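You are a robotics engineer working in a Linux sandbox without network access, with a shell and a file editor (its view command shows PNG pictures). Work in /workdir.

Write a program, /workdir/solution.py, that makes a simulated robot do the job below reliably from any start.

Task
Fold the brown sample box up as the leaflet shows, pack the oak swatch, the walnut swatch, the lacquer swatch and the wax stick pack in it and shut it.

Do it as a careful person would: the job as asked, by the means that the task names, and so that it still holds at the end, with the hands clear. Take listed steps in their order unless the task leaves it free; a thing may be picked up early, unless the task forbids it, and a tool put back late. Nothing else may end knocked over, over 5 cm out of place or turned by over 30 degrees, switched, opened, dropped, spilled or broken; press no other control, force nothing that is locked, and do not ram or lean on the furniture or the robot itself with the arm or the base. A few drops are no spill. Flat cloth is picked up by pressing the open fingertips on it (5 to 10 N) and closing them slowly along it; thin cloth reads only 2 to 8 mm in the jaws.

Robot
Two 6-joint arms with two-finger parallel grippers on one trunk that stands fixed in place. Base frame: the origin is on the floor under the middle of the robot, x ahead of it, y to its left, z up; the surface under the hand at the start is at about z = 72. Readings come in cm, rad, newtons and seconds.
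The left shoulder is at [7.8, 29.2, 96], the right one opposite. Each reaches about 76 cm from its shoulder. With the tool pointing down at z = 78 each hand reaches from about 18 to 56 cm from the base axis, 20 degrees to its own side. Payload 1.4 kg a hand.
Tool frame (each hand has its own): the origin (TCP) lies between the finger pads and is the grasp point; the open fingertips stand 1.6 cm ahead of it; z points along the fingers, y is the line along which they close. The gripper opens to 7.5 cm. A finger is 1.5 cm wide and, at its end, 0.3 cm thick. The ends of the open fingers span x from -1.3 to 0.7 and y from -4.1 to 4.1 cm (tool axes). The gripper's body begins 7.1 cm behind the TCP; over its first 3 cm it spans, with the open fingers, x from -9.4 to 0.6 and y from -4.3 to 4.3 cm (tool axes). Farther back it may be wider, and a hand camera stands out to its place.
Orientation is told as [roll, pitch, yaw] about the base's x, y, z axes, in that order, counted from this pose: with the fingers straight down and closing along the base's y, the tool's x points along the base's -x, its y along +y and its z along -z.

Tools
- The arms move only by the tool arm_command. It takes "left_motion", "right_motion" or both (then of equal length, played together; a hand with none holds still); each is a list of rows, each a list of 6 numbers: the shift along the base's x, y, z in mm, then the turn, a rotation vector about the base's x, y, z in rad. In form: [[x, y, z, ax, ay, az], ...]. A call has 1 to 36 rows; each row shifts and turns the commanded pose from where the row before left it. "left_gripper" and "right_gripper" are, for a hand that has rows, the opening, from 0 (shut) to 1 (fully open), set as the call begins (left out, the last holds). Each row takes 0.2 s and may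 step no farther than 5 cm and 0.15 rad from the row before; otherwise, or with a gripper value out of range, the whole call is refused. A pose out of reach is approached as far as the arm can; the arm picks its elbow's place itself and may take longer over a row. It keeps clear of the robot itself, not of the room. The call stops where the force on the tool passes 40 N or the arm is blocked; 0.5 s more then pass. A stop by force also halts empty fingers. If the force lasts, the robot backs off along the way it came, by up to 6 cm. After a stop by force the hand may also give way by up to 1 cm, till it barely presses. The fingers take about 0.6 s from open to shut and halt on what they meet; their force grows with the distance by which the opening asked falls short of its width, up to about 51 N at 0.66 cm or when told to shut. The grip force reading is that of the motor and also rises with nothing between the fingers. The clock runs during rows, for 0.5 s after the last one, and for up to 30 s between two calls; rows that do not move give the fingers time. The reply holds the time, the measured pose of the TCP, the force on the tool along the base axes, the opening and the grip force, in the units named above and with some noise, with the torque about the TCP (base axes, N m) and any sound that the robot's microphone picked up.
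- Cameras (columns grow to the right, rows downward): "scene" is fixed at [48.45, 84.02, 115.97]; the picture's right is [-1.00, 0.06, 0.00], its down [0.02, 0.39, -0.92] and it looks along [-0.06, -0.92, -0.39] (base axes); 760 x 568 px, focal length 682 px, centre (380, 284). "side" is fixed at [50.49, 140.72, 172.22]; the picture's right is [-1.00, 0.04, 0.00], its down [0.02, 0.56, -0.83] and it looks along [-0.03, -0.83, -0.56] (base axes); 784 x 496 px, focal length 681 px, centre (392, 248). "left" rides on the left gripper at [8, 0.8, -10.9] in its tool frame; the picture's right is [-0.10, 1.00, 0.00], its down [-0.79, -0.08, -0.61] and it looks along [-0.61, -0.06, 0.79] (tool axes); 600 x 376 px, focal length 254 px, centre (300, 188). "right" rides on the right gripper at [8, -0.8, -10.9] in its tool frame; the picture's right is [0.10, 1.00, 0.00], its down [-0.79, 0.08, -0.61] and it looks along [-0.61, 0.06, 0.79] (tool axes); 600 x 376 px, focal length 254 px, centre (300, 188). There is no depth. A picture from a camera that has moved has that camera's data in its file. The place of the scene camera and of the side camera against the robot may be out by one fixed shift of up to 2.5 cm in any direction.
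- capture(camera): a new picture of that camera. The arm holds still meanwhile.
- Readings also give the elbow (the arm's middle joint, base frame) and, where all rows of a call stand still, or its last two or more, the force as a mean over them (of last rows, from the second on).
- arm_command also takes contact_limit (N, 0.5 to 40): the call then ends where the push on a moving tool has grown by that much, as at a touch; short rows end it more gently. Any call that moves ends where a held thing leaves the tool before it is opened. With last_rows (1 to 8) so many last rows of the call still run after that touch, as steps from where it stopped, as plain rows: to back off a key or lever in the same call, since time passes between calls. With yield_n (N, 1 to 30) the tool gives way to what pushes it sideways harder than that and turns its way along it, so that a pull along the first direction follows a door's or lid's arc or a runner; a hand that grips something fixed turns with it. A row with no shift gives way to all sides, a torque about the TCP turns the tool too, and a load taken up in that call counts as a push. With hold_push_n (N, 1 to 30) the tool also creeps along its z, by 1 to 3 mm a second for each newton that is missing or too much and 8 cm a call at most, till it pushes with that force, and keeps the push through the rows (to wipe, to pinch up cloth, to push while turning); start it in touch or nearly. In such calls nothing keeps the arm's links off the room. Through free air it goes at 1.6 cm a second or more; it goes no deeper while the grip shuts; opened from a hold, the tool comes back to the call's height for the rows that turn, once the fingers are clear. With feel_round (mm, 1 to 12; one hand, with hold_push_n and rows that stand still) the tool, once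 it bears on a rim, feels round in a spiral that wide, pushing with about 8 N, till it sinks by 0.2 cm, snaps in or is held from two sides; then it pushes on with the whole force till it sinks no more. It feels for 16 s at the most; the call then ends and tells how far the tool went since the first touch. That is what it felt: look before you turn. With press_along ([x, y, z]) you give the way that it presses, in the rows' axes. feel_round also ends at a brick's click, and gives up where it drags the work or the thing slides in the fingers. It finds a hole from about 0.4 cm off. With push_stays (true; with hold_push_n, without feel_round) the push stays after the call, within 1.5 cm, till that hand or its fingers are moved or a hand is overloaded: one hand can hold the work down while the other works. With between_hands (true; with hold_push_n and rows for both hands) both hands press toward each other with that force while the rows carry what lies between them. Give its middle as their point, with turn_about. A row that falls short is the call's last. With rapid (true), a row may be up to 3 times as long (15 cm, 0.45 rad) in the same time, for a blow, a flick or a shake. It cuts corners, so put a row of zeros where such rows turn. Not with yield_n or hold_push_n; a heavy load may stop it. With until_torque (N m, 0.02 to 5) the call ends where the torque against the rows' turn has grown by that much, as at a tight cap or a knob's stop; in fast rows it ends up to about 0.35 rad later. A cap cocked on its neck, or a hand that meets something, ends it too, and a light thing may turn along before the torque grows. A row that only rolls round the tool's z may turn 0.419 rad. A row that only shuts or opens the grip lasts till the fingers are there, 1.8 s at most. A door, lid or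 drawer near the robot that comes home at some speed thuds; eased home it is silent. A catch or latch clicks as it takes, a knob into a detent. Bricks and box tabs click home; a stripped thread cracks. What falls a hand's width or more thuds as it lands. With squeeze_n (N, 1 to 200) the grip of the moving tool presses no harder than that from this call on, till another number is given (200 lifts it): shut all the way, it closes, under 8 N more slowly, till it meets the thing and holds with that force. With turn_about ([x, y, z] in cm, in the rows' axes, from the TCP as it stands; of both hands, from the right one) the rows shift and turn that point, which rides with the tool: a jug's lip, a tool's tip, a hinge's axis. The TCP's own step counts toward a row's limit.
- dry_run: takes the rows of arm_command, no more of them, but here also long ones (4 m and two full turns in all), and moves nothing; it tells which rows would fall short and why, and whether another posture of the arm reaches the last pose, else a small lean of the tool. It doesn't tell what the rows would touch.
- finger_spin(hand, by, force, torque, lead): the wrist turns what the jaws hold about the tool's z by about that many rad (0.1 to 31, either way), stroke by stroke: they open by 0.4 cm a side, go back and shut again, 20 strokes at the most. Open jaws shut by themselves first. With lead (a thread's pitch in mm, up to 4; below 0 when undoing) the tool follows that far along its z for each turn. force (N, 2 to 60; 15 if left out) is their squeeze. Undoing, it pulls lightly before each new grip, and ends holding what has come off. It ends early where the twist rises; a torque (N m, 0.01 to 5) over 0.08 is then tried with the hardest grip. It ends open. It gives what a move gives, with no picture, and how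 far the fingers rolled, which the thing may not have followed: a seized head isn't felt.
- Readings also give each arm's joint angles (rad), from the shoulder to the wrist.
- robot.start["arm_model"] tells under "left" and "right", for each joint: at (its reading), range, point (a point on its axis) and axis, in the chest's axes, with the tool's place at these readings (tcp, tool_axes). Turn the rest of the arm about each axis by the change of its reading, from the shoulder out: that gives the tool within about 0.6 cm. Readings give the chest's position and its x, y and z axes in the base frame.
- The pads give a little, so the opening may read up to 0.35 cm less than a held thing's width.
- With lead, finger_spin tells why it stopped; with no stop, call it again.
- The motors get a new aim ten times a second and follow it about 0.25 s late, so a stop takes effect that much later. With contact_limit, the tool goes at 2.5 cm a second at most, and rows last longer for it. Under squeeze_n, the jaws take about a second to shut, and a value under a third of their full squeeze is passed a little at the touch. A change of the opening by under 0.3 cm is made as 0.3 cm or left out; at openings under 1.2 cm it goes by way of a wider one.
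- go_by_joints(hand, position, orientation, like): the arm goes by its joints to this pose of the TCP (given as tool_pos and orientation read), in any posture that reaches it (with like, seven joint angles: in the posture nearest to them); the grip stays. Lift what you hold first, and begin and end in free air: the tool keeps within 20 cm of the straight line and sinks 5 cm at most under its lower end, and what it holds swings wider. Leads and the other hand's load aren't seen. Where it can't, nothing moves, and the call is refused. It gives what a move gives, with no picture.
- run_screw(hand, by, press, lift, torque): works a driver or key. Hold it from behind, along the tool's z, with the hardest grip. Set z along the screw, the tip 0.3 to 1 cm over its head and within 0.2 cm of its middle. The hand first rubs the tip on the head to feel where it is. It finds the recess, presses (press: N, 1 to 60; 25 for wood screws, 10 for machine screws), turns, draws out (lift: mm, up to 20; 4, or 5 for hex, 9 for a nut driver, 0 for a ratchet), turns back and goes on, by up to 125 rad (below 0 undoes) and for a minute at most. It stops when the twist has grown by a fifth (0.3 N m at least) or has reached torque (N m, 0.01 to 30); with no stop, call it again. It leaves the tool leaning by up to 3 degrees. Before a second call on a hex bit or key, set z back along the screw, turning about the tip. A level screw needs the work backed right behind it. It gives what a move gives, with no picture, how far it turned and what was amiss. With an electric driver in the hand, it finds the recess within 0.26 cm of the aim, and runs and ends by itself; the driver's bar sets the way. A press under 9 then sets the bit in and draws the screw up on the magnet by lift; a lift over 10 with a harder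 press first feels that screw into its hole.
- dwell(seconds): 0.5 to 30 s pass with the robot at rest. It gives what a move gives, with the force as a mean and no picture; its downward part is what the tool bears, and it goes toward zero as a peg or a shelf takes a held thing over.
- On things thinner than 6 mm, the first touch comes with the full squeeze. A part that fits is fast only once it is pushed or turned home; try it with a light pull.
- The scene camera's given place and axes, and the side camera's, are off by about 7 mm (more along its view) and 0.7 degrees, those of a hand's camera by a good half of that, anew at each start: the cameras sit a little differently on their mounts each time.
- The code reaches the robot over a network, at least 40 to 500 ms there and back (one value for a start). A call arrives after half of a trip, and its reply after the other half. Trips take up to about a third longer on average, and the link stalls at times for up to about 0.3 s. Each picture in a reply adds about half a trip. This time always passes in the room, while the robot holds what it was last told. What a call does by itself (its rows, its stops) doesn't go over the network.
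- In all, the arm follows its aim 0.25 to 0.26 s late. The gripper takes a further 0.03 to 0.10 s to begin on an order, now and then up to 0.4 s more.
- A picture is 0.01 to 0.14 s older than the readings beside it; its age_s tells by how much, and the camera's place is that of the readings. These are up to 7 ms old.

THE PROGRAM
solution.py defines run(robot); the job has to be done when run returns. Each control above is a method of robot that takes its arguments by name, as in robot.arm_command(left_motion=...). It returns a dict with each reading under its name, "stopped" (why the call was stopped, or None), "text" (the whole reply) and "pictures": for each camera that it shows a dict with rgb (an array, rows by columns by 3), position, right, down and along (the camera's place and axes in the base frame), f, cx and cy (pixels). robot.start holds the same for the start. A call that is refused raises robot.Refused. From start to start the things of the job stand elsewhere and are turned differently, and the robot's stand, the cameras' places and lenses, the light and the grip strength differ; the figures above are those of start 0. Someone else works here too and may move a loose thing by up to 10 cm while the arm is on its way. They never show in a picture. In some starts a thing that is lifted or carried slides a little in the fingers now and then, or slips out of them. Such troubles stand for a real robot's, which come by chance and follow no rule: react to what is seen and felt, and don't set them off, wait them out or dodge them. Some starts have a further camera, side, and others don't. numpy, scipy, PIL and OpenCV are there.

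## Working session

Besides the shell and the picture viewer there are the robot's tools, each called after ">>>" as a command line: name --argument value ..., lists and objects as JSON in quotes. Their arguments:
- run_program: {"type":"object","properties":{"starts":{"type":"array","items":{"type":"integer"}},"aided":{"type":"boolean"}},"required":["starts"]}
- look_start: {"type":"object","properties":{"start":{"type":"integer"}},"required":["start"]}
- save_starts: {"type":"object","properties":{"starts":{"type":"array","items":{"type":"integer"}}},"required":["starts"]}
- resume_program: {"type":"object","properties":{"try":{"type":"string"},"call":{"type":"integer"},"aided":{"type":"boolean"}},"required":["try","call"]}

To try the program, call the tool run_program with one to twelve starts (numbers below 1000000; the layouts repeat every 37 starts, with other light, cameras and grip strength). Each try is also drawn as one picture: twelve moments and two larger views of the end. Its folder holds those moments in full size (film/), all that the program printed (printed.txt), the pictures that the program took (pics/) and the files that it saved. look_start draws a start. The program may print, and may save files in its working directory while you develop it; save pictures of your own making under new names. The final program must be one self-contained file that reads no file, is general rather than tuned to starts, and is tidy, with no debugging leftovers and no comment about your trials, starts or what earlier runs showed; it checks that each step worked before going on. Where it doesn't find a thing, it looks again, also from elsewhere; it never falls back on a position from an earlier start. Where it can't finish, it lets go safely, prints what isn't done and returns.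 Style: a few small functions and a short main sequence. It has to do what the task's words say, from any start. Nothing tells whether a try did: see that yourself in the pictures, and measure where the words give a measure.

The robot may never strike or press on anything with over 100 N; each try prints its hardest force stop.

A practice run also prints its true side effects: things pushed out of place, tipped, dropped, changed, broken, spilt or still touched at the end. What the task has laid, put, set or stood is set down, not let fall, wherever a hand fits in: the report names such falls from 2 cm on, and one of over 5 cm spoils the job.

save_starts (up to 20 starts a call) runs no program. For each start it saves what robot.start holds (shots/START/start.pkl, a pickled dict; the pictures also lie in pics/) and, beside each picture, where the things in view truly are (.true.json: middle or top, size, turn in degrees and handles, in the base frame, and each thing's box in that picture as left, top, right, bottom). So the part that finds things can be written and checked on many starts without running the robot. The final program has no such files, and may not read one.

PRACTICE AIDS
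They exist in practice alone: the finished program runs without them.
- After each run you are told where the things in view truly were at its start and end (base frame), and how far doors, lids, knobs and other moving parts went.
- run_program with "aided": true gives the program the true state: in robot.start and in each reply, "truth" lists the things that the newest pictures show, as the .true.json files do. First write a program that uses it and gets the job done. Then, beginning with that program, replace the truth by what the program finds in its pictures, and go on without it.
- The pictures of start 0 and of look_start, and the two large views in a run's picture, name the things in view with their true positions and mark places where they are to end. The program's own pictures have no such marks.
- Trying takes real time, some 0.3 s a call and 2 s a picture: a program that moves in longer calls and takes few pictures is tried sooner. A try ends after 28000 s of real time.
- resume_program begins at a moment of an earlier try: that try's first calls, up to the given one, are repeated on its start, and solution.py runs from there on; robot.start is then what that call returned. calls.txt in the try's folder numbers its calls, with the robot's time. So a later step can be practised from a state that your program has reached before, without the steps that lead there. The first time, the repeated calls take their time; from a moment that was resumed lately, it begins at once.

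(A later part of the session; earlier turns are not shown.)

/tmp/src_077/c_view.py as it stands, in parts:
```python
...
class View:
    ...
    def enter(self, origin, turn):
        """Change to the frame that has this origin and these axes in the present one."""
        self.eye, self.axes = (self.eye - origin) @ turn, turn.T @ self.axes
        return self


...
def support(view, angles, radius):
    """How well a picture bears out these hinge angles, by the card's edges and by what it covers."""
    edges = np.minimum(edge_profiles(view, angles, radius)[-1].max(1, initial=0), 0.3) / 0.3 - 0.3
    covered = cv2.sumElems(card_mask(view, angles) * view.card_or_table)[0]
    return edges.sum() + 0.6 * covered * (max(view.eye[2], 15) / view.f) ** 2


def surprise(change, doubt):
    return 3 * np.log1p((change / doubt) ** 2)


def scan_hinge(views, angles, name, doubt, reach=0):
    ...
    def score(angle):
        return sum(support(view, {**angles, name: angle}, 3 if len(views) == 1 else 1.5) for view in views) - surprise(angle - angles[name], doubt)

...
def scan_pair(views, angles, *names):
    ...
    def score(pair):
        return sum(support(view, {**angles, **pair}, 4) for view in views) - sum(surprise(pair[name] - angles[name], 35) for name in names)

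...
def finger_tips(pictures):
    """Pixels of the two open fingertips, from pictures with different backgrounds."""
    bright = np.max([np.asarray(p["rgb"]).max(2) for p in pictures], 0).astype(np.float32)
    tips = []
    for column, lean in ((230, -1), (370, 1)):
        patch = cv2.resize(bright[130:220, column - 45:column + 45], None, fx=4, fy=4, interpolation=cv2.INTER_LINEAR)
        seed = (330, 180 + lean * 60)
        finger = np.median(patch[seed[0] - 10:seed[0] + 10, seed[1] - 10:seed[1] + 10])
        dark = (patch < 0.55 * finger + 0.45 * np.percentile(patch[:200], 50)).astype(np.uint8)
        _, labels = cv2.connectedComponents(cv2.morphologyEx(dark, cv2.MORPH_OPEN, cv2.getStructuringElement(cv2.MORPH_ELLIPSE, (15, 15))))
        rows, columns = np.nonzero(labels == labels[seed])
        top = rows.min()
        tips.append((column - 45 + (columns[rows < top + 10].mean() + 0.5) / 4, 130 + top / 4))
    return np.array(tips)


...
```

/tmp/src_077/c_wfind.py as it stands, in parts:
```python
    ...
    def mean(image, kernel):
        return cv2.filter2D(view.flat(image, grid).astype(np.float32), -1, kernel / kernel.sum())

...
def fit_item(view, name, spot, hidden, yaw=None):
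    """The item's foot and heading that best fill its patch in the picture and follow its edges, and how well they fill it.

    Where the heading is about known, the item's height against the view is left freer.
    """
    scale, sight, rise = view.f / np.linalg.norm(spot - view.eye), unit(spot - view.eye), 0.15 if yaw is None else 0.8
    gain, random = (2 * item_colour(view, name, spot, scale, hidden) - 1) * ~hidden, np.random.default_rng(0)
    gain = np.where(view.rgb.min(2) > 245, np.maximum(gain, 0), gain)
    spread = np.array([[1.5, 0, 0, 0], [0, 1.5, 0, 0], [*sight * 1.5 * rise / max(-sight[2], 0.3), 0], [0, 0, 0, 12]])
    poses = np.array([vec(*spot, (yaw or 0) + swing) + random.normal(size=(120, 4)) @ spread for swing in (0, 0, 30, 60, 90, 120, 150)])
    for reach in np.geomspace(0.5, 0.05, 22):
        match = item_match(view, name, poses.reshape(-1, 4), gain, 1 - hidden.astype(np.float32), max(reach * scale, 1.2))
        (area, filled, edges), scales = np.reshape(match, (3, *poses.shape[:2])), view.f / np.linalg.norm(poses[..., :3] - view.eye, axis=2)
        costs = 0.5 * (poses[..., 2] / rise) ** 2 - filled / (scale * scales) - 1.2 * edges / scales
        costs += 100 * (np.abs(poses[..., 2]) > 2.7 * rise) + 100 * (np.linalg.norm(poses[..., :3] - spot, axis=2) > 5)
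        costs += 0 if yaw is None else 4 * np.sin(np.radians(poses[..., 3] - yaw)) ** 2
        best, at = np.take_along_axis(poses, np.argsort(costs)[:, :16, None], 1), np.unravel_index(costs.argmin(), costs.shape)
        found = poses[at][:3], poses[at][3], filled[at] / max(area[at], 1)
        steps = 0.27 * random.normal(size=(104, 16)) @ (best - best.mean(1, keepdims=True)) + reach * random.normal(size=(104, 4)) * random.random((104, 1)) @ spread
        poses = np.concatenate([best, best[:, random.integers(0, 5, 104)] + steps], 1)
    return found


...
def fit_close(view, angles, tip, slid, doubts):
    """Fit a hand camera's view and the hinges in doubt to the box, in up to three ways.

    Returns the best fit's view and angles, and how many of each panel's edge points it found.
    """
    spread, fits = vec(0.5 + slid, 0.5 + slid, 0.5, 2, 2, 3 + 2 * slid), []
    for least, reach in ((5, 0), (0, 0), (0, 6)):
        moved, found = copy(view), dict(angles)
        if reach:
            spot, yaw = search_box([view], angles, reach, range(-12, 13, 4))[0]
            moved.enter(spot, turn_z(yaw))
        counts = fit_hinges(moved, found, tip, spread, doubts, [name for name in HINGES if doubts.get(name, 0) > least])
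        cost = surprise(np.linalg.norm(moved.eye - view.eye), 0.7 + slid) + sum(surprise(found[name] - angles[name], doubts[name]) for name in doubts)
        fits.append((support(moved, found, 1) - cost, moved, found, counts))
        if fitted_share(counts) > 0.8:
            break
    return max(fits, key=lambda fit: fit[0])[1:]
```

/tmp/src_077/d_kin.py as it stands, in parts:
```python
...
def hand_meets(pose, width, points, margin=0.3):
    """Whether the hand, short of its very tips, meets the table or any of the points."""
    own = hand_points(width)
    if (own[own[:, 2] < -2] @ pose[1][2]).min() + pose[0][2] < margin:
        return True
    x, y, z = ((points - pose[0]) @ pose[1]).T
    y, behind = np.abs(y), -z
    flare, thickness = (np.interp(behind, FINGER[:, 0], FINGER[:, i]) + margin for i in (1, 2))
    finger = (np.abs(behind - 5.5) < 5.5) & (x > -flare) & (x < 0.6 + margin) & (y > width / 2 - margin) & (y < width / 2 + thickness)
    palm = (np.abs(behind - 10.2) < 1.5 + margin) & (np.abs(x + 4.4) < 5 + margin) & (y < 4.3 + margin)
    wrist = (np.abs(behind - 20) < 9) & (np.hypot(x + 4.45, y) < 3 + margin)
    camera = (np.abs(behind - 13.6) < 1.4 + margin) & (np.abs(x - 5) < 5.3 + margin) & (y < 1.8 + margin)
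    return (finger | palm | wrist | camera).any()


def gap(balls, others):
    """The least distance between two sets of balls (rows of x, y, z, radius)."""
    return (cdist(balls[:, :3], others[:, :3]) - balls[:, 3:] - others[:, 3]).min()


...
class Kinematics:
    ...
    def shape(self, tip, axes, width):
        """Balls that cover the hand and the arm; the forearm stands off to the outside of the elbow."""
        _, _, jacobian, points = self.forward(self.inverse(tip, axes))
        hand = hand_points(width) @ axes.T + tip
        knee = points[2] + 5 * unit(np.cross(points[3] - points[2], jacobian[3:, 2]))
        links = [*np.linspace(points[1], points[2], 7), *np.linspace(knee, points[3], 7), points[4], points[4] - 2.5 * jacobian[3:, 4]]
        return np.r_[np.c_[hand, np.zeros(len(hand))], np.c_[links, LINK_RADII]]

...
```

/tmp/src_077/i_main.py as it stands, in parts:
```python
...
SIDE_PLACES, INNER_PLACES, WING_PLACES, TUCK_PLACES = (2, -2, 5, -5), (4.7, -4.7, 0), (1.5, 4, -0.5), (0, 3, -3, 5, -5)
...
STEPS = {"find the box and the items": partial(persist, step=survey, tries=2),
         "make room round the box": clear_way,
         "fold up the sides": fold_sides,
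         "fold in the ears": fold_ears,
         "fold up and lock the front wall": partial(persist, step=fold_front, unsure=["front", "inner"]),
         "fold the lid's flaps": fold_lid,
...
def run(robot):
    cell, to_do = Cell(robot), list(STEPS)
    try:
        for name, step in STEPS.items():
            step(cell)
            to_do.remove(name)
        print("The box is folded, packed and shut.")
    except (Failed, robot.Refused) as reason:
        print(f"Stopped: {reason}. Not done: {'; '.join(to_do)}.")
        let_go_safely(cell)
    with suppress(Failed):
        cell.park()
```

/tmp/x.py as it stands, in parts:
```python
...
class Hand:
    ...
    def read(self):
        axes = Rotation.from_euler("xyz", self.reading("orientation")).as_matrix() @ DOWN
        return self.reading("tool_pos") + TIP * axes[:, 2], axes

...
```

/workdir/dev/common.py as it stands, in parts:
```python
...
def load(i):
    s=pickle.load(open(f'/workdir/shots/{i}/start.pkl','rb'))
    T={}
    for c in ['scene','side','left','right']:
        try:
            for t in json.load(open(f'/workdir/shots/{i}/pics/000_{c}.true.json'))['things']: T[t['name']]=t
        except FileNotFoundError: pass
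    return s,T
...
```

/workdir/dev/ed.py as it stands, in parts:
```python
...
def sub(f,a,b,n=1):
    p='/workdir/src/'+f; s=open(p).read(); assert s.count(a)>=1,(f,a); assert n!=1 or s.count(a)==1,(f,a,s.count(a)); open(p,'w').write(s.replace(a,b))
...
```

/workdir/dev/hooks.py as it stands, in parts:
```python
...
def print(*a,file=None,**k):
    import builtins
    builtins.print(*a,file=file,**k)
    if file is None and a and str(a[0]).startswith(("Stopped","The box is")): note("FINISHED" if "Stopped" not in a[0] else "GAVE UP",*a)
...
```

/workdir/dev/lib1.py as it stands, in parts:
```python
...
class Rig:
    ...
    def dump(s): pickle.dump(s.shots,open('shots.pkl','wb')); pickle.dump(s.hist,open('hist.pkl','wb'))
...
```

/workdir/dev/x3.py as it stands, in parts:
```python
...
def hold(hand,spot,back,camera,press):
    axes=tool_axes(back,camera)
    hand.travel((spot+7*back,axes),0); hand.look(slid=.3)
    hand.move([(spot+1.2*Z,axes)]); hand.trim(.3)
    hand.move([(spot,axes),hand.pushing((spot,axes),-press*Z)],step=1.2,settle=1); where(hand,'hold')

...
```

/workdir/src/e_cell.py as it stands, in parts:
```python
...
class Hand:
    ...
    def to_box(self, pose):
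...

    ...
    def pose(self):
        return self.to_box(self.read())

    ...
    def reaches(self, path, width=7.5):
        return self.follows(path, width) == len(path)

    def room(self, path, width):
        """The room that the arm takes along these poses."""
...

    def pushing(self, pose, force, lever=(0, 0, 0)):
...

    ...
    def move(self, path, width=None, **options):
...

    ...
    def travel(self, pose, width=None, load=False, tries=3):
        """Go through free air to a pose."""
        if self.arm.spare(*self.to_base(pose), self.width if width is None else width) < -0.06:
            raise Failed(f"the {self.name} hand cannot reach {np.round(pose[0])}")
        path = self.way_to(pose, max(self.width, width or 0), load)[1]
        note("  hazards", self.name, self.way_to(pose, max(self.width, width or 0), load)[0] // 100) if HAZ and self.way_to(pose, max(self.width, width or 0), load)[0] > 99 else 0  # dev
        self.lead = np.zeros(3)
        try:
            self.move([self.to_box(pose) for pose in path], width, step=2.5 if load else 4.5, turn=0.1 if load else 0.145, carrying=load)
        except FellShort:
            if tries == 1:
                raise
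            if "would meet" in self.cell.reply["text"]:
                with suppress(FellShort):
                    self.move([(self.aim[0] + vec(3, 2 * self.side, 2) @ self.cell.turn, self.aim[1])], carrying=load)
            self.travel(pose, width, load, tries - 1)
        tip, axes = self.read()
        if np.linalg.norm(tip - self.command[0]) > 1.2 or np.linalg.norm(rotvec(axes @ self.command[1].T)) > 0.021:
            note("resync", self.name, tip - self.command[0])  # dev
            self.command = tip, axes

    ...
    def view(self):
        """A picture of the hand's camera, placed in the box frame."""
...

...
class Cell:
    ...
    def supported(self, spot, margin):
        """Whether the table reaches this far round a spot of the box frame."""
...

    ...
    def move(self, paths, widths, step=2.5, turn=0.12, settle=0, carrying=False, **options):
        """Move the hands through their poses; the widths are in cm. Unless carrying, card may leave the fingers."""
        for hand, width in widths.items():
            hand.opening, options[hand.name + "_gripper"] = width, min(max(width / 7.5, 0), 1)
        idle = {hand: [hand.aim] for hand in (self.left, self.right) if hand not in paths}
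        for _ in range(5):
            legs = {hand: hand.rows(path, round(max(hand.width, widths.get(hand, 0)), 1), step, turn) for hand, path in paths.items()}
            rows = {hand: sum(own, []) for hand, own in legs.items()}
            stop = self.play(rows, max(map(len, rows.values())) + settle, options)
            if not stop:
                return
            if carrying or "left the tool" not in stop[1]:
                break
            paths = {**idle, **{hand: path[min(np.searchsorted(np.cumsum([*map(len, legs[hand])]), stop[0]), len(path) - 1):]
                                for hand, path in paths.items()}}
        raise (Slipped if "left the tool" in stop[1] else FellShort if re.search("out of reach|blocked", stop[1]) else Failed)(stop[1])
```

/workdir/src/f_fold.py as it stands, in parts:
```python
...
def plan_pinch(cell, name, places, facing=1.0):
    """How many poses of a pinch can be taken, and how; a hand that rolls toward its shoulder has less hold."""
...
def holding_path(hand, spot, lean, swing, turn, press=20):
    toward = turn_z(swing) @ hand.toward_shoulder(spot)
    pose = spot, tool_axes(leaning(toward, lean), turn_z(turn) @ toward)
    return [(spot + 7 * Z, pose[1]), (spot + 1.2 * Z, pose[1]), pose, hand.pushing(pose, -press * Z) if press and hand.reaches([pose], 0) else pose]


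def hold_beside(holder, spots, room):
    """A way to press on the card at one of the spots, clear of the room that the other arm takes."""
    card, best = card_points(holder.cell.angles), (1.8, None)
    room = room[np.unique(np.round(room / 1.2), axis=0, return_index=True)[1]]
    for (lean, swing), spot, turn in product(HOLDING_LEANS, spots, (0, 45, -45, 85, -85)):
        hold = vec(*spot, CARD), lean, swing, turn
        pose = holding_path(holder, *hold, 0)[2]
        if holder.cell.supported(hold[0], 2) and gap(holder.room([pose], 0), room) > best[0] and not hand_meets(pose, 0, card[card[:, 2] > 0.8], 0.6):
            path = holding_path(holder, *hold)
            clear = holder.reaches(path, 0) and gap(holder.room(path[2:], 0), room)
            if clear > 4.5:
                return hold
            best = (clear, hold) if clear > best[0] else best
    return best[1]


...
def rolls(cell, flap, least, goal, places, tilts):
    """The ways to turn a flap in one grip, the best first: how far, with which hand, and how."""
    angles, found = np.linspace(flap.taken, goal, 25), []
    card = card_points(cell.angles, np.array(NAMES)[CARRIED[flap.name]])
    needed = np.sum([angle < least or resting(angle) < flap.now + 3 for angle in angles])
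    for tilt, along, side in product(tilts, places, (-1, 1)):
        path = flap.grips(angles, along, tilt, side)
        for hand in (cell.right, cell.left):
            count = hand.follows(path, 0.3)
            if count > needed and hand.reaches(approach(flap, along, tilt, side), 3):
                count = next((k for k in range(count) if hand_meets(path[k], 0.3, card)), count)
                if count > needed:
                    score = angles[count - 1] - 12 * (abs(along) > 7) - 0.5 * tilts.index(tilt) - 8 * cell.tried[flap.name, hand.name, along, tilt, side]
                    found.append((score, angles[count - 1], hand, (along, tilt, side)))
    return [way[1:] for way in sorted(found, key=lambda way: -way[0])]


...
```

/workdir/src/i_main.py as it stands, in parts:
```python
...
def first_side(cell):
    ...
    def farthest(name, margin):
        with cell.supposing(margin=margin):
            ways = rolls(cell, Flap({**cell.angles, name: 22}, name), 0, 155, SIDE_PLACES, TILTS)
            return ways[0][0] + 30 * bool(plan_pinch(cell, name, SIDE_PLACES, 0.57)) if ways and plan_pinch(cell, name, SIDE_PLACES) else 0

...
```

```bash
cd /workdir; cat > /tmp/e6.py <<'EOF'
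exec(open('/workdir/dev/ed.py').read())
import glob,ast,io,tokenize
def wrapfile(p):
    s=open(p).read(); before=ast.dump(ast.parse(s)); lines=s.split('\n'); stack=[]; cands={}
    toks=list(tokenize.generate_tokens(io.StringIO(s).readline))
    for a,b in zip(toks,toks[1:]):
        if a.string in '([{' and a.type==tokenize.OP: stack.append(a.end)
        if a.string in ')]}' and a.type==tokenize.OP: stack.pop()
        r=a.end[0]
        if stack and b.start[0]==r and len(lines[r-1])>132 and not lines[r-1].endswith('# dev') and b.start[1]>a.end[1]:
            kind={'for':0,'if':0,'else':0,'and':1,'or':1,'+':2,'-':2,'*':3}.get(b.string,0.5 if a.string==',' else None)
            if kind is None or b.string in('-','*') and a.string==',' and False: continue
            if a.string==',' and b.string in ('-','*','+'): kind=0.5
            ind=stack[-1][1] if stack[-1][0]==r else len(lines[r-1])-len(lines[r-1].lstrip())
            l1,l2=a.end[1],ind+len(lines[r-1])-b.start[1]
            if max(l1,l2)<=132 and l2-ind>12: cands.setdefault(r,[]).append((len(stack)*3+kind+max(l1,l2)/60,a.end[1],b.start[1],ind))
    for r,c in cands.items():
        _,e,st,ind=min(c); L=lines[r-1]; lines[r-1]=L[:e]+'\n'+' '*ind+L[st:]
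    s='\n'.join(lines); assert ast.dump(ast.parse(s))==before; open(p,'w').write(s)
for p in sorted(glob.glob('/workdir/src/*.py')): wrapfile(p)
s=open('/workdir/src/a_base.py').read()
open('/workdir/src/a_base.py','w').write('''"""Fold the brown sample box, pack the three swatches and the wax stick pack in it, and shut it.

The box is followed with a model of its panels that is fitted to the hand cameras' pictures; the same fit corrects
the arms' readings. Every crease is bent past its goal and held, as the card springs back. The main sequence is
STEPS, at the end. Lengths are in cm, forces in N, and angles in degrees, but for joints and rotation vectors.
"""
'''+s)
sub('i_main.py','except (Failed, robot.Refused) as reason:','except (Failed, robot.Refused, ValueError, LookupError) as reason:')
EOF
cp -r src /tmp/src_pre_wrap; python3 /tmp/e6.py; diff -r /tmp/src_pre_wrap src | grep '^>' | cut -c1-150 | head -90; dev/strip
```

```text
> """Fold the brown sample box, pack the three swatches and the wax stick pack in it, and shut it.
> 
> The box is followed with a model of its panels that is fitted to the hand cameras' pictures; the same fit corrects
> the arms' readings. Every crease is bent past its goal and held, as the card springs back. The main sequence is
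> STEPS, at the end. Lengths are in cm, forces in N, and angles in degrees, but for joints and rotation vectors.
> """
>     outer = middle + CARD / 2 * np.where(RIM_CUT[:, None],
>                                          up * (np.sign((up * across).sum(1)) * np.where(cut > 0.004, 0.4, 1))[:, None], across)
>                 "wax stick pack": np.maximum(ramp(warmth, 0.02, 0.06) * ramp(warmth, 0.3, 0.2), ramp(green, 0.04, 0.1))
>                 * ramp(shade, -0.9, -0.6)}
>     drop[fluted] = 0.8 * np.max([sample(view.flutes, line[fluted, 2:-2] + k * tangent[fluted, None])
>                                  for k in (-4, -2, 0, 2, 4)], 0) - 0.08
>         return sum(support(view, {**angles, name: angle}, 3 if len(views) == 1 else 1.5)
>                    for view in views) - surprise(angle - angles[name], doubt)
>     steps = [step for step in range(-180, 181, 5)
>              if abs(step) <= max(15 + 3 * doubt, reach) and (low < angles[name] + step < high or not step)]
>         return sum(support(view, {**angles, **pair}, 4)
>                    for view in views) - sum(surprise(pair[name] - angles[name], 35) for name in names)
>         _, labels = cv2.connectedComponents(cv2.morphologyEx(dark, cv2.MORPH_OPEN,
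>                                                              cv2.getStructuringElement(cv2.MORPH_ELLIPSE, (15, 15))))
>     edges = (shown * np.linalg.norm(along, axis=-1)
>              * ((np.tanh(steps / 0.3) - 0.5) * probe(open_view, points)[..., 0]).mean(-1)).sum((1, 2))
>     poses = np.array([vec(*spot, (yaw or 0) + swing) + random.normal(size=(120, 4)) @ spread
>                       for swing in (0, 0, 30, 60, 90, 120, 150)])
>         (area, filled,
>          edges), scales = np.reshape(match, (3, *poses.shape[:2])), view.f / np.linalg.norm(poses[..., :3] - view.eye, axis=2)
>                 spot, yaw, fill = fit_item(view, name, grid[np.unravel_index(sign.argmax(), sign.shape)] * vec(1, 1, 0),
>                                            hidden_parts(view, angles), about)
>         found.append((shares.sum(),
>                       [(old, new) for old, new, share in zip(views, moved, shares) if share > max(0.4, shares.max() - 0.35)], yaw))
>         cost = surprise(np.linalg.norm(moved.eye - view.eye), 0.7 + slid) + sum(surprise(found[name] - angles[name], doubts[name])
>                                                                                 for name in doubts)
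>     finger = (np.abs(behind - 5.5) < 5.5) & (x > -flare) & (x < 0.6 + margin) & (y > width / 2
>                                                                                  - margin) & (y < width / 2 + thickness)
>         links = [*np.linspace(points[1], points[2], 7), *np.linspace(knee, points[3], 7),
>                  points[4], points[4] - 2.5 * jacobian[3:, 4]]
>         return min(((100 * self.hazards(path, round(width, 1), card, other, load) + len(path), path) for path in paths),
>                    key=lambda way: way[0])
>             self.move([self.to_box(pose) for pose in path], width, step=2.5
>                       if load else 4.5, turn=0.1 if load else 0.145, carrying=load)
>         self.doubts.update({name: max(doubt, self.doubts.get(name, 0))
>                             for name, doubt in doubts.items() if name not in self.locked})
>                 self.hear(self.robot.arm_command(**{hand.name + "_motion": [row.tolist() for row in own]
>                                                     for hand, own in part.items()}, **options))
>             legs = {hand: hand.rows(path, round(max(hand.width, widths.get(hand, 0)), 1), step, turn)
>                     for hand, path in paths.items()}
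>         raise (Slipped if "left the tool" in stop[1] else FellShort
>                if re.search("out of reach|blocked", stop[1]) else Failed)(stop[1])
>                 ways.append((count - 2 * meets - 1.5 * cell.tried["pinch", name, hand.name, along, side],
>                              (count, hand, along, side)))
>     return [(spot + 7 * Z, pose[1]), (spot + 1.2 * Z, pose[1]), pose, hand.pushing(pose, -press * Z)
>             if press and hand.reaches([pose], 0) else pose]
>         if holder.cell.supported(hold[0], 2) and gap(holder.room([pose], 0),
>                                                      room) > best[0] and not hand_meets(pose, 0, card[card[:, 2] > 0.8], 0.6):
>     limit, hand, how, hold = arrange(cell, [partial(plan_roll, cell, name, least, goal, places, tilts, spots)
>                                             for least in (enough, 0)], name)
>         return np.linalg.norm(bow) + sum(max(1 - cell.room_round(card @ turn_z(turn).T + place), 0)
>                                          + 3 * (not cell.supported(place, 4))
>         add(flap.at(front, flap.length, along, -CARD / 2) - depth * flap.way(max(lean, front)),
>             lean, 7.2, push * flap.way(front + 90))
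>             ((15, -35), (0, -35), (-15, -42), (30, -35), (-30, -50)),
>             ("wingR", "wingL"), (cell.right, cell.left), (1.5, -0.5), (1, -1)):
>         ways = [(hand, grip) for grip, hand in product(grips, (cell.left, cell.right))
>                 if can_work_at(hand, cell.item(name), grip, 7.5, solid)]
>         places = [(spot + outward * vec(0.8 * np.sign(spot[0]), -1.2 * (spot[1] < 0), 0), yaw)
>                   for spot, yaw in places for outward in (0, 1)]
>     return plan_carry(cell, name, [[(spot + shift, toward) for shift in (0, 0.3 * Y, -0.3 * X * np.sign(spot[0]))
>                                     for toward in (-90, 90, 0, 180)] for spot in free])
>     return np.concatenate([cell.in_base(card_points(cell.angles)[::7])]
>                           + [walls @ turn_z(yaw).T + vec(*spot, TABLE) for spot, yaw in cell.stations])
>         found += [(cost[k], (spots[k] - cell.origin) @ cell.turn * vec(1, 1, 0), hand)
>                   for k in np.argsort(cost) if room[k] > 0 and reach[k] < 63][:25]
>     apart = {other: (other != name) * np.linalg.norm(cell.item(other)[0] - spot - 9 * cell.left.toward_shoulder(spot))
>              for other in cell.items}
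>             return ways[0][0] + 30 * bool(plan_pinch(cell, name, SIDE_PLACES, 0.57)) if ways and plan_pinch(cell, name,
>                                                                                                             SIDE_PLACES) else 0
>     except (Failed, robot.Refused, ValueError, LookupError) as reason:
2458 lines; longest 165
```

```bash
cd /workdir; cat > /tmp/e7.py <<'EOF'
exec(open('/workdir/dev/ed.py').read())
import re
def rsub(f,a,b):
    p='/workdir/src/'+f; s=open(p).read()
    pat=r'\s+'.join(map(re.escape,a.split())); m=re.findall(pat,s); assert len(m)==1,(f,a,len(m))
    open(p,'w').write(re.sub(pat,lambda _:b,s))
rsub('c_view.py','return sum(support(view, {**angles, name: angle}, 3 if len(views) == 1 else 1.5) for view in views) - surprise(angle - angles[name], doubt)',
 'seen = sum(support(view, {**angles, name: angle}, 3 if len(views) == 1 else 1.5) for view in views)\n        return seen - surprise(angle - angles[name], doubt)')
rsub('c_view.py','return sum(support(view, {**angles, **pair}, 4) for view in views) - sum(surprise(pair[name] - angles[name], 35) for name in names)',
 'seen = sum(support(view, {**angles, **pair}, 4) for view in views)\n        return seen - sum(surprise(pair[name] - angles[name], 35) for name in names)')
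rsub('c_view.py','_, labels = cv2.connectedComponents(cv2.morphologyEx(dark, cv2.MORPH_OPEN, cv2.getStructuringElement(cv2.MORPH_ELLIPSE, (15, 15))))',
 'blobs = cv2.morphologyEx(dark, cv2.MORPH_OPEN, cv2.getStructuringElement(cv2.MORPH_ELLIPSE, (15, 15)))\n        _, labels = cv2.connectedComponents(blobs)')
rsub('c_wfind.py','(area, filled, edges), scales = np.reshape(match, (3, *poses.shape[:2])), view.f / np.linalg.norm(poses[..., :3] - view.eye, axis=2)',
 'area, filled, edges = np.reshape(match, (3, *poses.shape[:2]))\n        scales = view.f / np.linalg.norm(poses[..., :3] - view.eye, axis=2)')
rsub('c_wfind.py','steps = 0.27 * random.normal(size=(104, 16)) @ (best - best.mean(1, keepdims=True)) + reach * random.normal(size=(104, 4)) * random.random((104, 1)) @ spread',
 'steps = 0.27 * random.normal(size=(104, 16)) @ (best - best.mean(1, keepdims=True))\n        steps += reach * random.normal(size=(104, 4)) * random.random((104, 1)) @ spread')
rsub('c_wfind.py','cost = surprise(np.linalg.norm(moved.eye - view.eye), 0.7 + slid) + sum(surprise(found[name] - angles[name], doubts[name]) for name in doubts)',
 'cost = surprise(np.linalg.norm(moved.eye - view.eye), 0.7 + slid)\n        cost += sum(surprise(found[name] - angles[name], doubts[name]) for name in doubts)')
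rsub('d_kin.py','finger = (np.abs(behind - 5.5) < 5.5) & (x > -flare) & (x < 0.6 + margin) & (y > width / 2 - margin) & (y < width / 2 + thickness)',
 'abreast = (y > width / 2 - margin) & (y < width / 2 + thickness)\n    finger = (np.abs(behind - 5.5) < 5.5) & (x > -flare) & (x < 0.6 + margin) & abreast')
rsub('e_cell.py','self.move([self.to_box(pose) for pose in path], width, step=2.5 if load else 4.5, turn=0.1 if load else 0.145, carrying=load)',
 'self.move([self.to_box(pose) for pose in path], width,\n                      step=2.5 if load else 4.5, turn=0.1 if load else 0.145, carrying=load)')
rsub('e_cell.py','raise (Slipped if "left the tool" in stop[1] else FellShort if re.search("out of reach|blocked", stop[1]) else Failed)(stop[1])',
 'why = stop[1]\n        raise (Slipped if "left the tool" in why else FellShort if re.search("out of reach|blocked", why) else Failed)(why)')
rsub('f_fold.py','return [(spot + 7 * Z, pose[1]), (spot + 1.2 * Z, pose[1]), pose, hand.pushing(pose, -press * Z) if press and hand.reaches([pose], 0) else pose]',
 'pressed = hand.pushing(pose, -press * Z) if press and hand.reaches([pose], 0) else pose\n    return [(spot + 7 * Z, pose[1]), (spot + 1.2 * Z, pose[1]), pose, pressed]')
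rsub('f_fold.py','if holder.cell.supported(hold[0], 2) and gap(holder.room([pose], 0), room) > best[0] and not hand_meets(pose, 0, card[card[:, 2] > 0.8], 0.6):',
 'if (holder.cell.supported(hold[0], 2) and gap(holder.room([pose], 0), room) > best[0]\n                and not hand_meets(pose, 0, card[card[:, 2] > 0.8], 0.6)):')
rsub('f_fold.py','score = angles[count - 1] - 12 * (abs(along) > 7) - 0.5 * tilts.index(tilt) - 8 * cell.tried[flap.name, hand.name, along, tilt, side]',
 'tried = cell.tried[flap.name, hand.name, along, tilt, side]\n                    score = angles[count - 1] - 12 * (abs(along) > 7) - 0.5 * tilts.index(tilt) - 8 * tried')
rsub('i_main.py','return ways[0][0] + 30 * bool(plan_pinch(cell, name, SIDE_PLACES, 0.57)) if ways and plan_pinch(cell, name, SIDE_PLACES) else 0',
 'if not ways or not plan_pinch(cell, name, SIDE_PLACES):\n                return 0\n            return ways[0][0] + 30 * bool(plan_pinch(cell, name, SIDE_PLACES, 0.57))')
EOF
python3 /tmp/e7.py; dev/strip; sed -n '/^def fit_item/,/^def find_item/p' src/c_wfind.py; dev/dry x19.py 2 25 | cut -c1-150; cat > /tmp/fit_test.py <<'EOF'
import pickle,sys,glob,numpy as np
res=[]
for d in ('/tmp/src_pre_wrap','/workdir/src'):
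    g={}; exec(''.join(l for f in sorted(glob.glob(d+'/[a-y]_*.py')) for l in open(f) if not l.rstrip().endswith('# dev')),g)
    st=pickle.load(open(sorted(glob.glob('/workdir/shots/*/start.pkl'))[0],'rb'))
    v=g['View'](st['pictures']['scene']).enter(np.array([40,0,72.]),np.eye(3))
    ang=dict.fromkeys(g['HINGES'],0.)
    spot,yaw,views=g['find_box']([v],ang,45,np.arange(-180,180,5))
    w=views[0]
    out=[spot,yaw]+[g['find_item']([w],ang,n,np.zeros(3),65) for n in g['ITEMS']]
    r=g['fit_close'](w,ang,np.zeros(3),0.4,{'sideR':10}); out+=[r[0].eye,r[1]['sideR']]
    print(out)
EOF
python3 /tmp/fit_test.py | cut -c1-600
```

```text
2461 lines; longest 135
def fit_item(view, name, spot, hidden, yaw=None):
    """The item's foot and heading that best fill its patch in the picture and follow its edges, and how well they fill it.

    Where the heading is about known, the item's height against the view is left freer.
    """
    scale, sight, rise = view.f / np.linalg.norm(spot - view.eye), unit(spot - view.eye), 0.15 if yaw is None else 0.8
    gain, random = (2 * item_colour(view, name, spot, scale, hidden) - 1) * ~hidden, np.random.default_rng(0)
    gain = np.where(view.rgb.min(2) > 245, np.maximum(gain, 0), gain)
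    spread = np.array([[1.5, 0, 0, 0], [0, 1.5, 0, 0], [*sight * 1.5 * rise / max(-sight[2], 0.3), 0], [0, 0, 0, 12]])
    poses = np.array([vec(*spot, (yaw or 0) + swing) + random.normal(size=(120, 4)) @ spread
                      for swing in (0, 0, 30, 60, 90, 120, 150)])
    for reach in np.geomspace(0.5, 0.05, 22):
        match = item_match(view, name, poses.reshape(-1, 4), gain, 1 - hidden.astype(np.float32), max(reach * scale, 1.2))
        area, filled, edges = np.reshape(match, (3, *poses.shape[:2]))
        scales = view.f / np.linalg.norm(poses[..., :3] - view.eye, axis=2)
        costs = 0.5 * (poses[..., 2] / rise) ** 2 - filled / (scale * scales) - 1.2 * edges / scales
        costs += 100 * (np.abs(poses[..., 2]) > 2.7 * rise) + 100 * (np.linalg.norm(poses[..., :3] - spot, axis=2) > 5)
        costs += 0 if yaw is None else 4 * np.sin(np.radians(poses[..., 3] - yaw)) ** 2
        best, at = np.take_along_axis(poses, np.argsort(costs)[:, :16, None], 1), np.unravel_index(costs.argmin(), costs.shape)
        found = poses[at][:3], poses[at][3], filled[at] / max(area[at], 1)
        steps = 0.27 * random.normal(size=(104, 16)) @ (best - best.mean(1, keepdims=True))
        steps += reach * random.normal(size=(104, 4)) * random.random((104, 1)) @ spread
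        poses = np.concatenate([best, best[:, random.integers(0, 5, 104)] + steps], 1)
    return found


def robot_parts(view):
    """The pixels of the black parts that reach into the picture from below."""
    _, labels = cv2.connectedComponents((view.tints[2] < -1.05).astype(np.uint8))
    return cv2.dilate(np.isin(labels, labels[-1][labels[-1] > 0]).astype(np.uint8), disc(3))


def hidden_parts(view, angles):
    """The pixels in which the card or the robot's black parts stand."""
    return cv2.dilate(card_mask(view, angles), disc(3)) | robot_parts(view) > 0


def find_item(views, angles, name, middle, reach, about=None):
2 FINISHED The box is folded, packed and shut. carry 7 steer 6 haz 2 unr 0 21.6s | plan_pinch plan_pinch plan_press  | 
25 FINISHED The box is folded, packed and shut. carry 7 steer 6 haz 3 unr 0 23.3s | plan_pinch plan_pinch plan_press  | 
[array([ -8.30875722, -16.95852682,   0.        ]), np.float64(-151.18435914709687), (array([-2.73762062e+01, -1.59191558e+01,  1.90194965e-02]), np.float64(69.26179766871329)), (array([-3.93538190e+01, -2.56689497e+01, -1.23260945e-02]), np.float64(49.12537691676173)), (array([-3.39858883e+01, -8.45631584e+00, -1.37893539e-02]), np.float64(62.91012541506416)), (array([-1.56382613e+01, -2.08838924e+01,  4.70944859e-03]), np.float64(91.20925473253394)), array([-63.3470865 , -80.41367424,  42.58233887]), np.float64(0.27754145957376086)]
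[array([ -8.30875722, -16.95852682,   0.        ]), np.float64(-151.18435914709687), (array([-2.73762062e+01, -1.59191558e+01,  1.90194965e-02]), np.float64(69.26179766871329)), (array([-3.93538190e+01, -2.56689497e+01, -1.23260945e-02]), np.float64(49.12537691676173)), (array([-3.39858883e+01, -8.45631584e+00, -1.37893539e-02]), np.float64(62.91012541506416)), (array([-1.56382613e+01, -2.08838924e+01,  4.70944859e-03]), np.float64(91.20925473253394)), array([-63.3470865 , -80.41367424,  42.58233887]), np.float64(0.27754145957376086)]
```

```bash
cd /workdir; dev/strip; cp solution.py /tmp/solution_078.py; cp -r src /tmp/src_078; md5sum solution.py
```

```text
2461 lines; longest 135
5e26a6e7a3b629208ace3a31901c77b7  solution.py
```

>>> run_program --starts '[97,98,99,100,101,102,103,104,105,106,107,108]'

```text
start 97: the program ran to its end; ended at 2689 s after 1081 calls; force stops 0; side effects: none; picture: runs/078_start97/film.png
truly, at the start (base frame, cm): brown sample box middle [35.5, -26.7, 72.1], turned -140.0 degrees; oak swatch middle [52.5, -17.0, 72.9], turned -156.0 degrees; brown sample box inside top [35.6, -26.9, 72.3], turned -140.0 degrees; walnut swatch middle [44.7, -8.5, 72.9], turned 70.0 degrees; lacquer swatch middle [35.8, -1.7, 72.9], turned 132.0 degrees; wax stick pack middle [65.8, -6.0, 72.9], turned 31.0 degrees; brown sample box right side middle [27.1, -33.9, 72.1], turned to 0.0 degrees (shut 90.0, open 0.0); brown sample box right front ear middle [20.5, -26.1, 72.1], turned to -0.0 degrees (shut 90.0, open 0.0); brown sample box front wall middle [29.0, -19.1, 72.1], turned to -0.0 degrees (shut 90.0, open 0.0); brown sample box wall top middle [27.3, -17.1, 72.1], turned to -0.0 degrees (shut 90.0, open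 0.0); brown sample box inner wall middle [25.6, -15.0, 72.1], turned to 0.0 degrees (shut 90.0, open 0.0); brown sample box right back ear middle [33.6, -41.5, 72.1], turned to 0.0 degrees (shut 90.0, open 0.0); brown sample box back wall middle [42.0, -34.4, 72.1], turned to -0.0 degrees (shut 90.0, open 0.0); brown sample box left side middle [43.9, -19.6, 72.1], turned to 0.0 degrees (shut 90.0, open 0.0); brown sample box left front ear middle [37.3, -11.8, 72.1], turned to -0.0 degrees (shut 90.0, open 0.0); brown sample box left back ear middle [50.4, -27.2, 72.1], turned to 0.0 degrees (shut 90.0, open 0.0)
truly, at the end (base frame, cm): brown sample box middle [38.8, -13.3, 72.1], turned -173.0 degrees; oak swatch middle [42.3, -16.7, 73.2], turned -173.0 degrees; brown sample box inside top [38.8, -13.5, 72.3], turned -173.0 degrees; walnut swatch middle [36.2, -17.5, 73.2], turned 7.0 degrees; lacquer swatch middle [41.6, -11.0, 73.2], turned -173.0 degrees; wax stick pack middle [34.9, -12.0, 73.2], turned 7.0 degrees; brown sample box right back ear middle [33.7, -21.4, 74.5], turned to 89.4 degrees (shut 90.0, open 0.0); brown sample box back wall middle [39.7, -21.0, 74.5], turned to 87.5 degrees (shut 90.0, open 0.0); brown sample box right lid wing middle [31.0, -14.8, 74.8], turned to 99.6 degrees (shut 90.0, open 0.0); brown sample box right side middle [30.2, -14.4, 74.5], turned to 89.7 degrees (shut 90.0, open 0.0); brown sample box lid middle [38.9, -14.0, 76.5], turned to 94.9 degrees (shut 90.0, open 0.0); brown sample box left back ear middle [45.7, -19.9, 74.5], turned to 89.4 degrees (shut 90.0, open 0.0); brown sample box right front ear middle [32.2, -6.7, 74.5], turned to 89.6 degrees (shut 90.0, open 0.0); brown sample box wall top middle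 [37.9, -6.0, 76.9], turned to 77.6 degrees (shut 90.0, open 0.0); brown sample box left lid wing middle [46.7, -12.8, 74.8], turned to 100.1 degrees (shut 90.0, open 0.0); brown sample box lid flap middle [38.0, -6.9, 74.3], turned to 84.8 degrees (shut 90.0, open 0.0)
truly, parts that move: brown sample box right side turns from 90 (shut) to 0 (open) degrees: 0 at the start, 0 to 140 on the way, 89.7 at the end; brown sample box right front ear turns from 90 (shut) to 0 (open) degrees: -0 at the start, -11.5 to 149 on the way, 89.6 at the end; brown sample box front wall turns from 90 (shut) to 0 (open) degrees: -0 at the start, -0.1 to 90.6 on the way, 89.5 at the end; brown sample box wall top turns from 90 (shut) to 0 (open) degrees: -0 at the start, -3.1 to 79.5 on the way, 77.6 at the end; brown sample box inner wall turns from 90 (shut) to 0 (open) degrees: 0 at the start, -0.1 to 132.3 on the way, 101.3 at the end; brown sample box right back ear turns from 90 (shut) to 0 (open) degrees: 0 at the start, -11.4 to 147.7 on the way, 89.4 at the end; brown sample box back wall turns from 90 (shut) to 0 (open) degrees: -0 at the start, -1.3 to 90.5 on the way, 87.5 at the end; brown sample box left side turns from 90 (shut) to 0 (open) degrees: 0 at the start, 0 to 151.1 on the way, 89.7 at the end
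The box is folded, packed and shut.

start 98: the program ran to its end; ended at 1876 s after 732 calls; force stops 0; side effects: none; picture: runs/078_start98/film.png
truly, at the start (base frame, cm): brown sample box middle [43.6, -15.6, 72.1], turned -94.0 degrees; oak swatch middle [43.8, 9.6, 72.9], turned 98.0 degrees; brown sample box inside top [43.8, -15.6, 72.3], turned -94.0 degrees; walnut swatch middle [40.1, 18.7, 72.9], turned 8.0 degrees; lacquer swatch middle [55.9, 10.4, 72.9], turned 109.0 degrees; wax stick pack middle [32.8, 5.0, 72.9], turned -145.0 degrees; brown sample box wall top middle [30.9, -14.7, 72.1], turned to -0.0 degrees (shut 90.0, open 0.0); brown sample box front wall middle [33.6, -14.9, 72.1], turned to -0.0 degrees (shut 90.0, open 0.0); brown sample box inner wall middle [28.3, -14.5, 72.1], turned to -0.0 degrees (shut 90.0, open 0.0); brown sample box left front ear middle [34.2, -3.9, 72.1], turned to -0.0 degrees (shut 90.0, open 0.0); brown sample box left side middle [44.4, -4.6, 72.1], turned to 0.0 degrees (shut 90.0, open 0.0); brown sample box right front ear middle [32.6, -25.9, 72.1], turned to -0.0 degrees (shut 90.0, open 0.0); brown sample box right side middle [42.8, -26.6, 72.1], turned to 0.0 degrees (shut 90.0, open 0.0); brown sample box back wall middle [53.6, -16.4, 72.1], turned to -0.0 degrees (shut 90.0, open 0.0); brown sample box left back ear middle [54.3, -5.4, 72.1], turned to 0.0 degrees (shut 90.0, open 0.0); brown sample box right back ear middle [52.7, -27.3, 72.1], turned to 0.0 degrees (shut 90.0, open 0.0)
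truly, at the end (base frame, cm): brown sample box middle [40.3, -12.0, 72.1], turned -170.0 degrees; oak swatch middle [44.5, -15.5, 73.2], turned 11.0 degrees; brown sample box inside top [40.3, -12.2, 72.3], turned -170.0 degrees; walnut swatch middle [38.2, -16.6, 73.2], turned 10.0 degrees; lacquer swatch middle [43.2, -9.5, 73.2], turned 10.0 degrees; wax stick pack middle [36.8, -10.9, 73.2], turned -170.0 degrees; brown sample box right back ear middle [35.7, -20.3, 74.5], turned to 89.4 degrees (shut 90.0, open 0.0); brown sample box back wall middle [41.6, -19.7, 74.5], turned to 87.5 degrees (shut 90.0, open 0.0); brown sample box right lid wing middle [32.6, -13.9, 74.8], turned to 101.3 degrees (shut 90.0, open 0.0); brown sample box right side middle [31.8, -13.5, 74.5], turned to 90.5 degrees (shut 90.0, open 0.0); brown sample box lid middle [40.4, -12.7, 76.5], turned to 95.0 degrees (shut 90.0, open 0.0); brown sample box left back ear middle [47.5, -18.2, 74.5], turned to 89.4 degrees (shut 90.0, open 0.0); brown sample box right front ear middle [33.4, -5.8, 74.5], turned to 89.6 degrees (shut 90.0, open 0.0); brown sample box wall top middle [39.0, -4.8, 76.9], turned to 86.1 degrees (shut 90.0, open 0.0)
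truly, parts that move: brown sample box wall top turns from 90 (shut) to 0 (open) degrees: -0 at the start, -0 to 87.9 on the way, 86.1 at the end; brown sample box front wall turns from 90 (shut) to 0 (open) degrees: -0 at the start, -0.1 to 90.6 on the way, 89.4 at the end; brown sample box inner wall turns from 90 (shut) to 0 (open) degrees: -0 at the start, -0 to 129.3 on the way, 93 at the end; brown sample box left front ear turns from 90 (shut) to 0 (open) degrees: -0 at the start, -28.8 to 142.3 on the way, 89.6 at the end; brown sample box left side turns from 90 (shut) to 0 (open) degrees: 0 at the start, 0 to 148.5 on the way, 89.7 at the end; brown sample box right front ear turns from 90 (shut) to 0 (open) degrees: -0 at the start, -47.9 to 149.5 on the way, 89.6 at the end; brown sample box right side turns from 90 (shut) to 0 (open) degrees: 0 at the start, 0 to 153.2 on the way, 90.5 at the end; brown sample box back wall turns from 90 (shut) to 0 (open) degrees: -0 at the start, -1.2 to 90.5 on the way, 87.5 at the end
The box is folded, packed and shut.

start 99: the program ran to its end; ended at 1799 s after 695 calls; force stops 0; side effects: none; picture: runs/078_start99/film.png
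truly, at the start (base frame, cm): brown sample box middle [38.5, -23.5, 72.1], turned -118.0 degrees; oak swatch middle [51.7, 6.5, 72.9], turned 62.0 degrees; brown sample box inside top [38.6, -23.6, 72.3], turned -118.0 degrees; walnut swatch middle [33.9, 13.9, 72.9], turned 46.0 degrees; lacquer swatch middle [52.2, 18.8, 72.9], turned 88.0 degrees; wax stick pack middle [32.9, 1.1, 72.9], turned 118.0 degrees; brown sample box inner wall middle [25.0, -16.2, 72.1], turned to -0.0 degrees (shut 90.0, open 0.0); brown sample box wall top middle [27.3, -17.5, 72.1], turned to -0.0 degrees (shut 90.0, open 0.0); brown sample box left front ear middle [34.7, -9.0, 72.1], turned to -0.0 degrees (shut 90.0, open 0.0); brown sample box front wall middle [29.7, -18.8, 72.1], turned to -0.0 degrees (shut 90.0, open 0.0); brown sample box left side middle [43.7, -13.8, 72.1], turned to 0.0 degrees (shut 90.0, open 0.0); brown sample box right front ear middle [24.3, -28.4, 72.1], turned to -0.0 degrees (shut 90.0, open 0.0); brown sample box right side middle [33.3, -33.2, 72.1], turned to 0.0 degrees (shut 90.0, open 0.0); brown sample box left back ear middle [52.5, -18.6, 72.1], turned to 0.0 degrees (shut 90.0, open 0.0); brown sample box back wall middle [47.3, -28.3, 72.1], turned to -0.0 degrees (shut 90.0, open 0.0); brown sample box right back ear middle [42.0, -37.9, 72.1], turned to 0.0 degrees (shut 90.0, open 0.0)
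truly, at the end (base frame, cm): brown sample box middle [39.1, -9.0, 72.1], turned -164.0 degrees; oak swatch middle [43.7, -12.4, 73.2], turned -75.0 degrees; brown sample box inside top [39.1, -9.2, 72.3], turned -164.0 degrees; walnut swatch middle [37.5, -13.2, 73.2], turned 16.0 degrees; lacquer swatch middle [41.7, -6.4, 73.2], turned -74.0 degrees; wax stick pack middle [44.8, -57.5, 72.9], turned 58.0 degrees; brown sample box right back ear middle [35.3, -17.7, 74.5], turned to 89.4 degrees (shut 90.0, open 0.0); brown sample box right lid wing middle [31.7, -11.7, 74.8], turned to 102.0 degrees (shut 90.0, open 0.0); brown sample box back wall middle [41.2, -16.5, 74.5], turned to 87.6 degrees (shut 90.0, open 0.0); brown sample box right side middle [30.8, -11.4, 74.5], turned to 90.3 degrees (shut 90.0, open 0.0); brown sample box lid middle [39.3, -9.7, 76.5], turned to 95.1 degrees (shut 90.0, open 0.0); brown sample box left back ear middle [46.9, -14.4, 74.5], turned to 89.4 degrees (shut 90.0, open 0.0)
truly, parts that move: brown sample box inner wall turns from 90 (shut) to 0 (open) degrees: -0 at the start, -0.1 to 134.8 on the way, 86.4 at the end; brown sample box wall top turns from 90 (shut) to 0 (open) degrees: -0 at the start, -0.4 to 94.6 on the way, 92.7 at the end; brown sample box left front ear turns from 90 (shut) to 0 (open) degrees: -0 at the start, -23.2 to 148.8 on the way, 89.6 at the end; brown sample box front wall turns from 90 (shut) to 0 (open) degrees: -0 at the start, -0.4 to 90.6 on the way, 89.4 at the end; brown sample box left side turns from 90 (shut) to 0 (open) degrees: 0 at the start, 0 to 146.1 on the way, 89.7 at the end; brown sample box right front ear turns from 90 (shut) to 0 (open) degrees: -0 at the start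, -39.5 to 149.6 on the way, 89.6 at the end; brown sample box right side turns from 90 (shut) to 0 (open) degrees: 0 at the start, 0 to 150.9 on the way, 90.3 at the end; brown sample box left back ear turns from 90 (shut) to 0 (open) degrees: 0 at the start, -23.6 to 147.9 on the way, 89.4 at the end
The box is folded, packed and shut.

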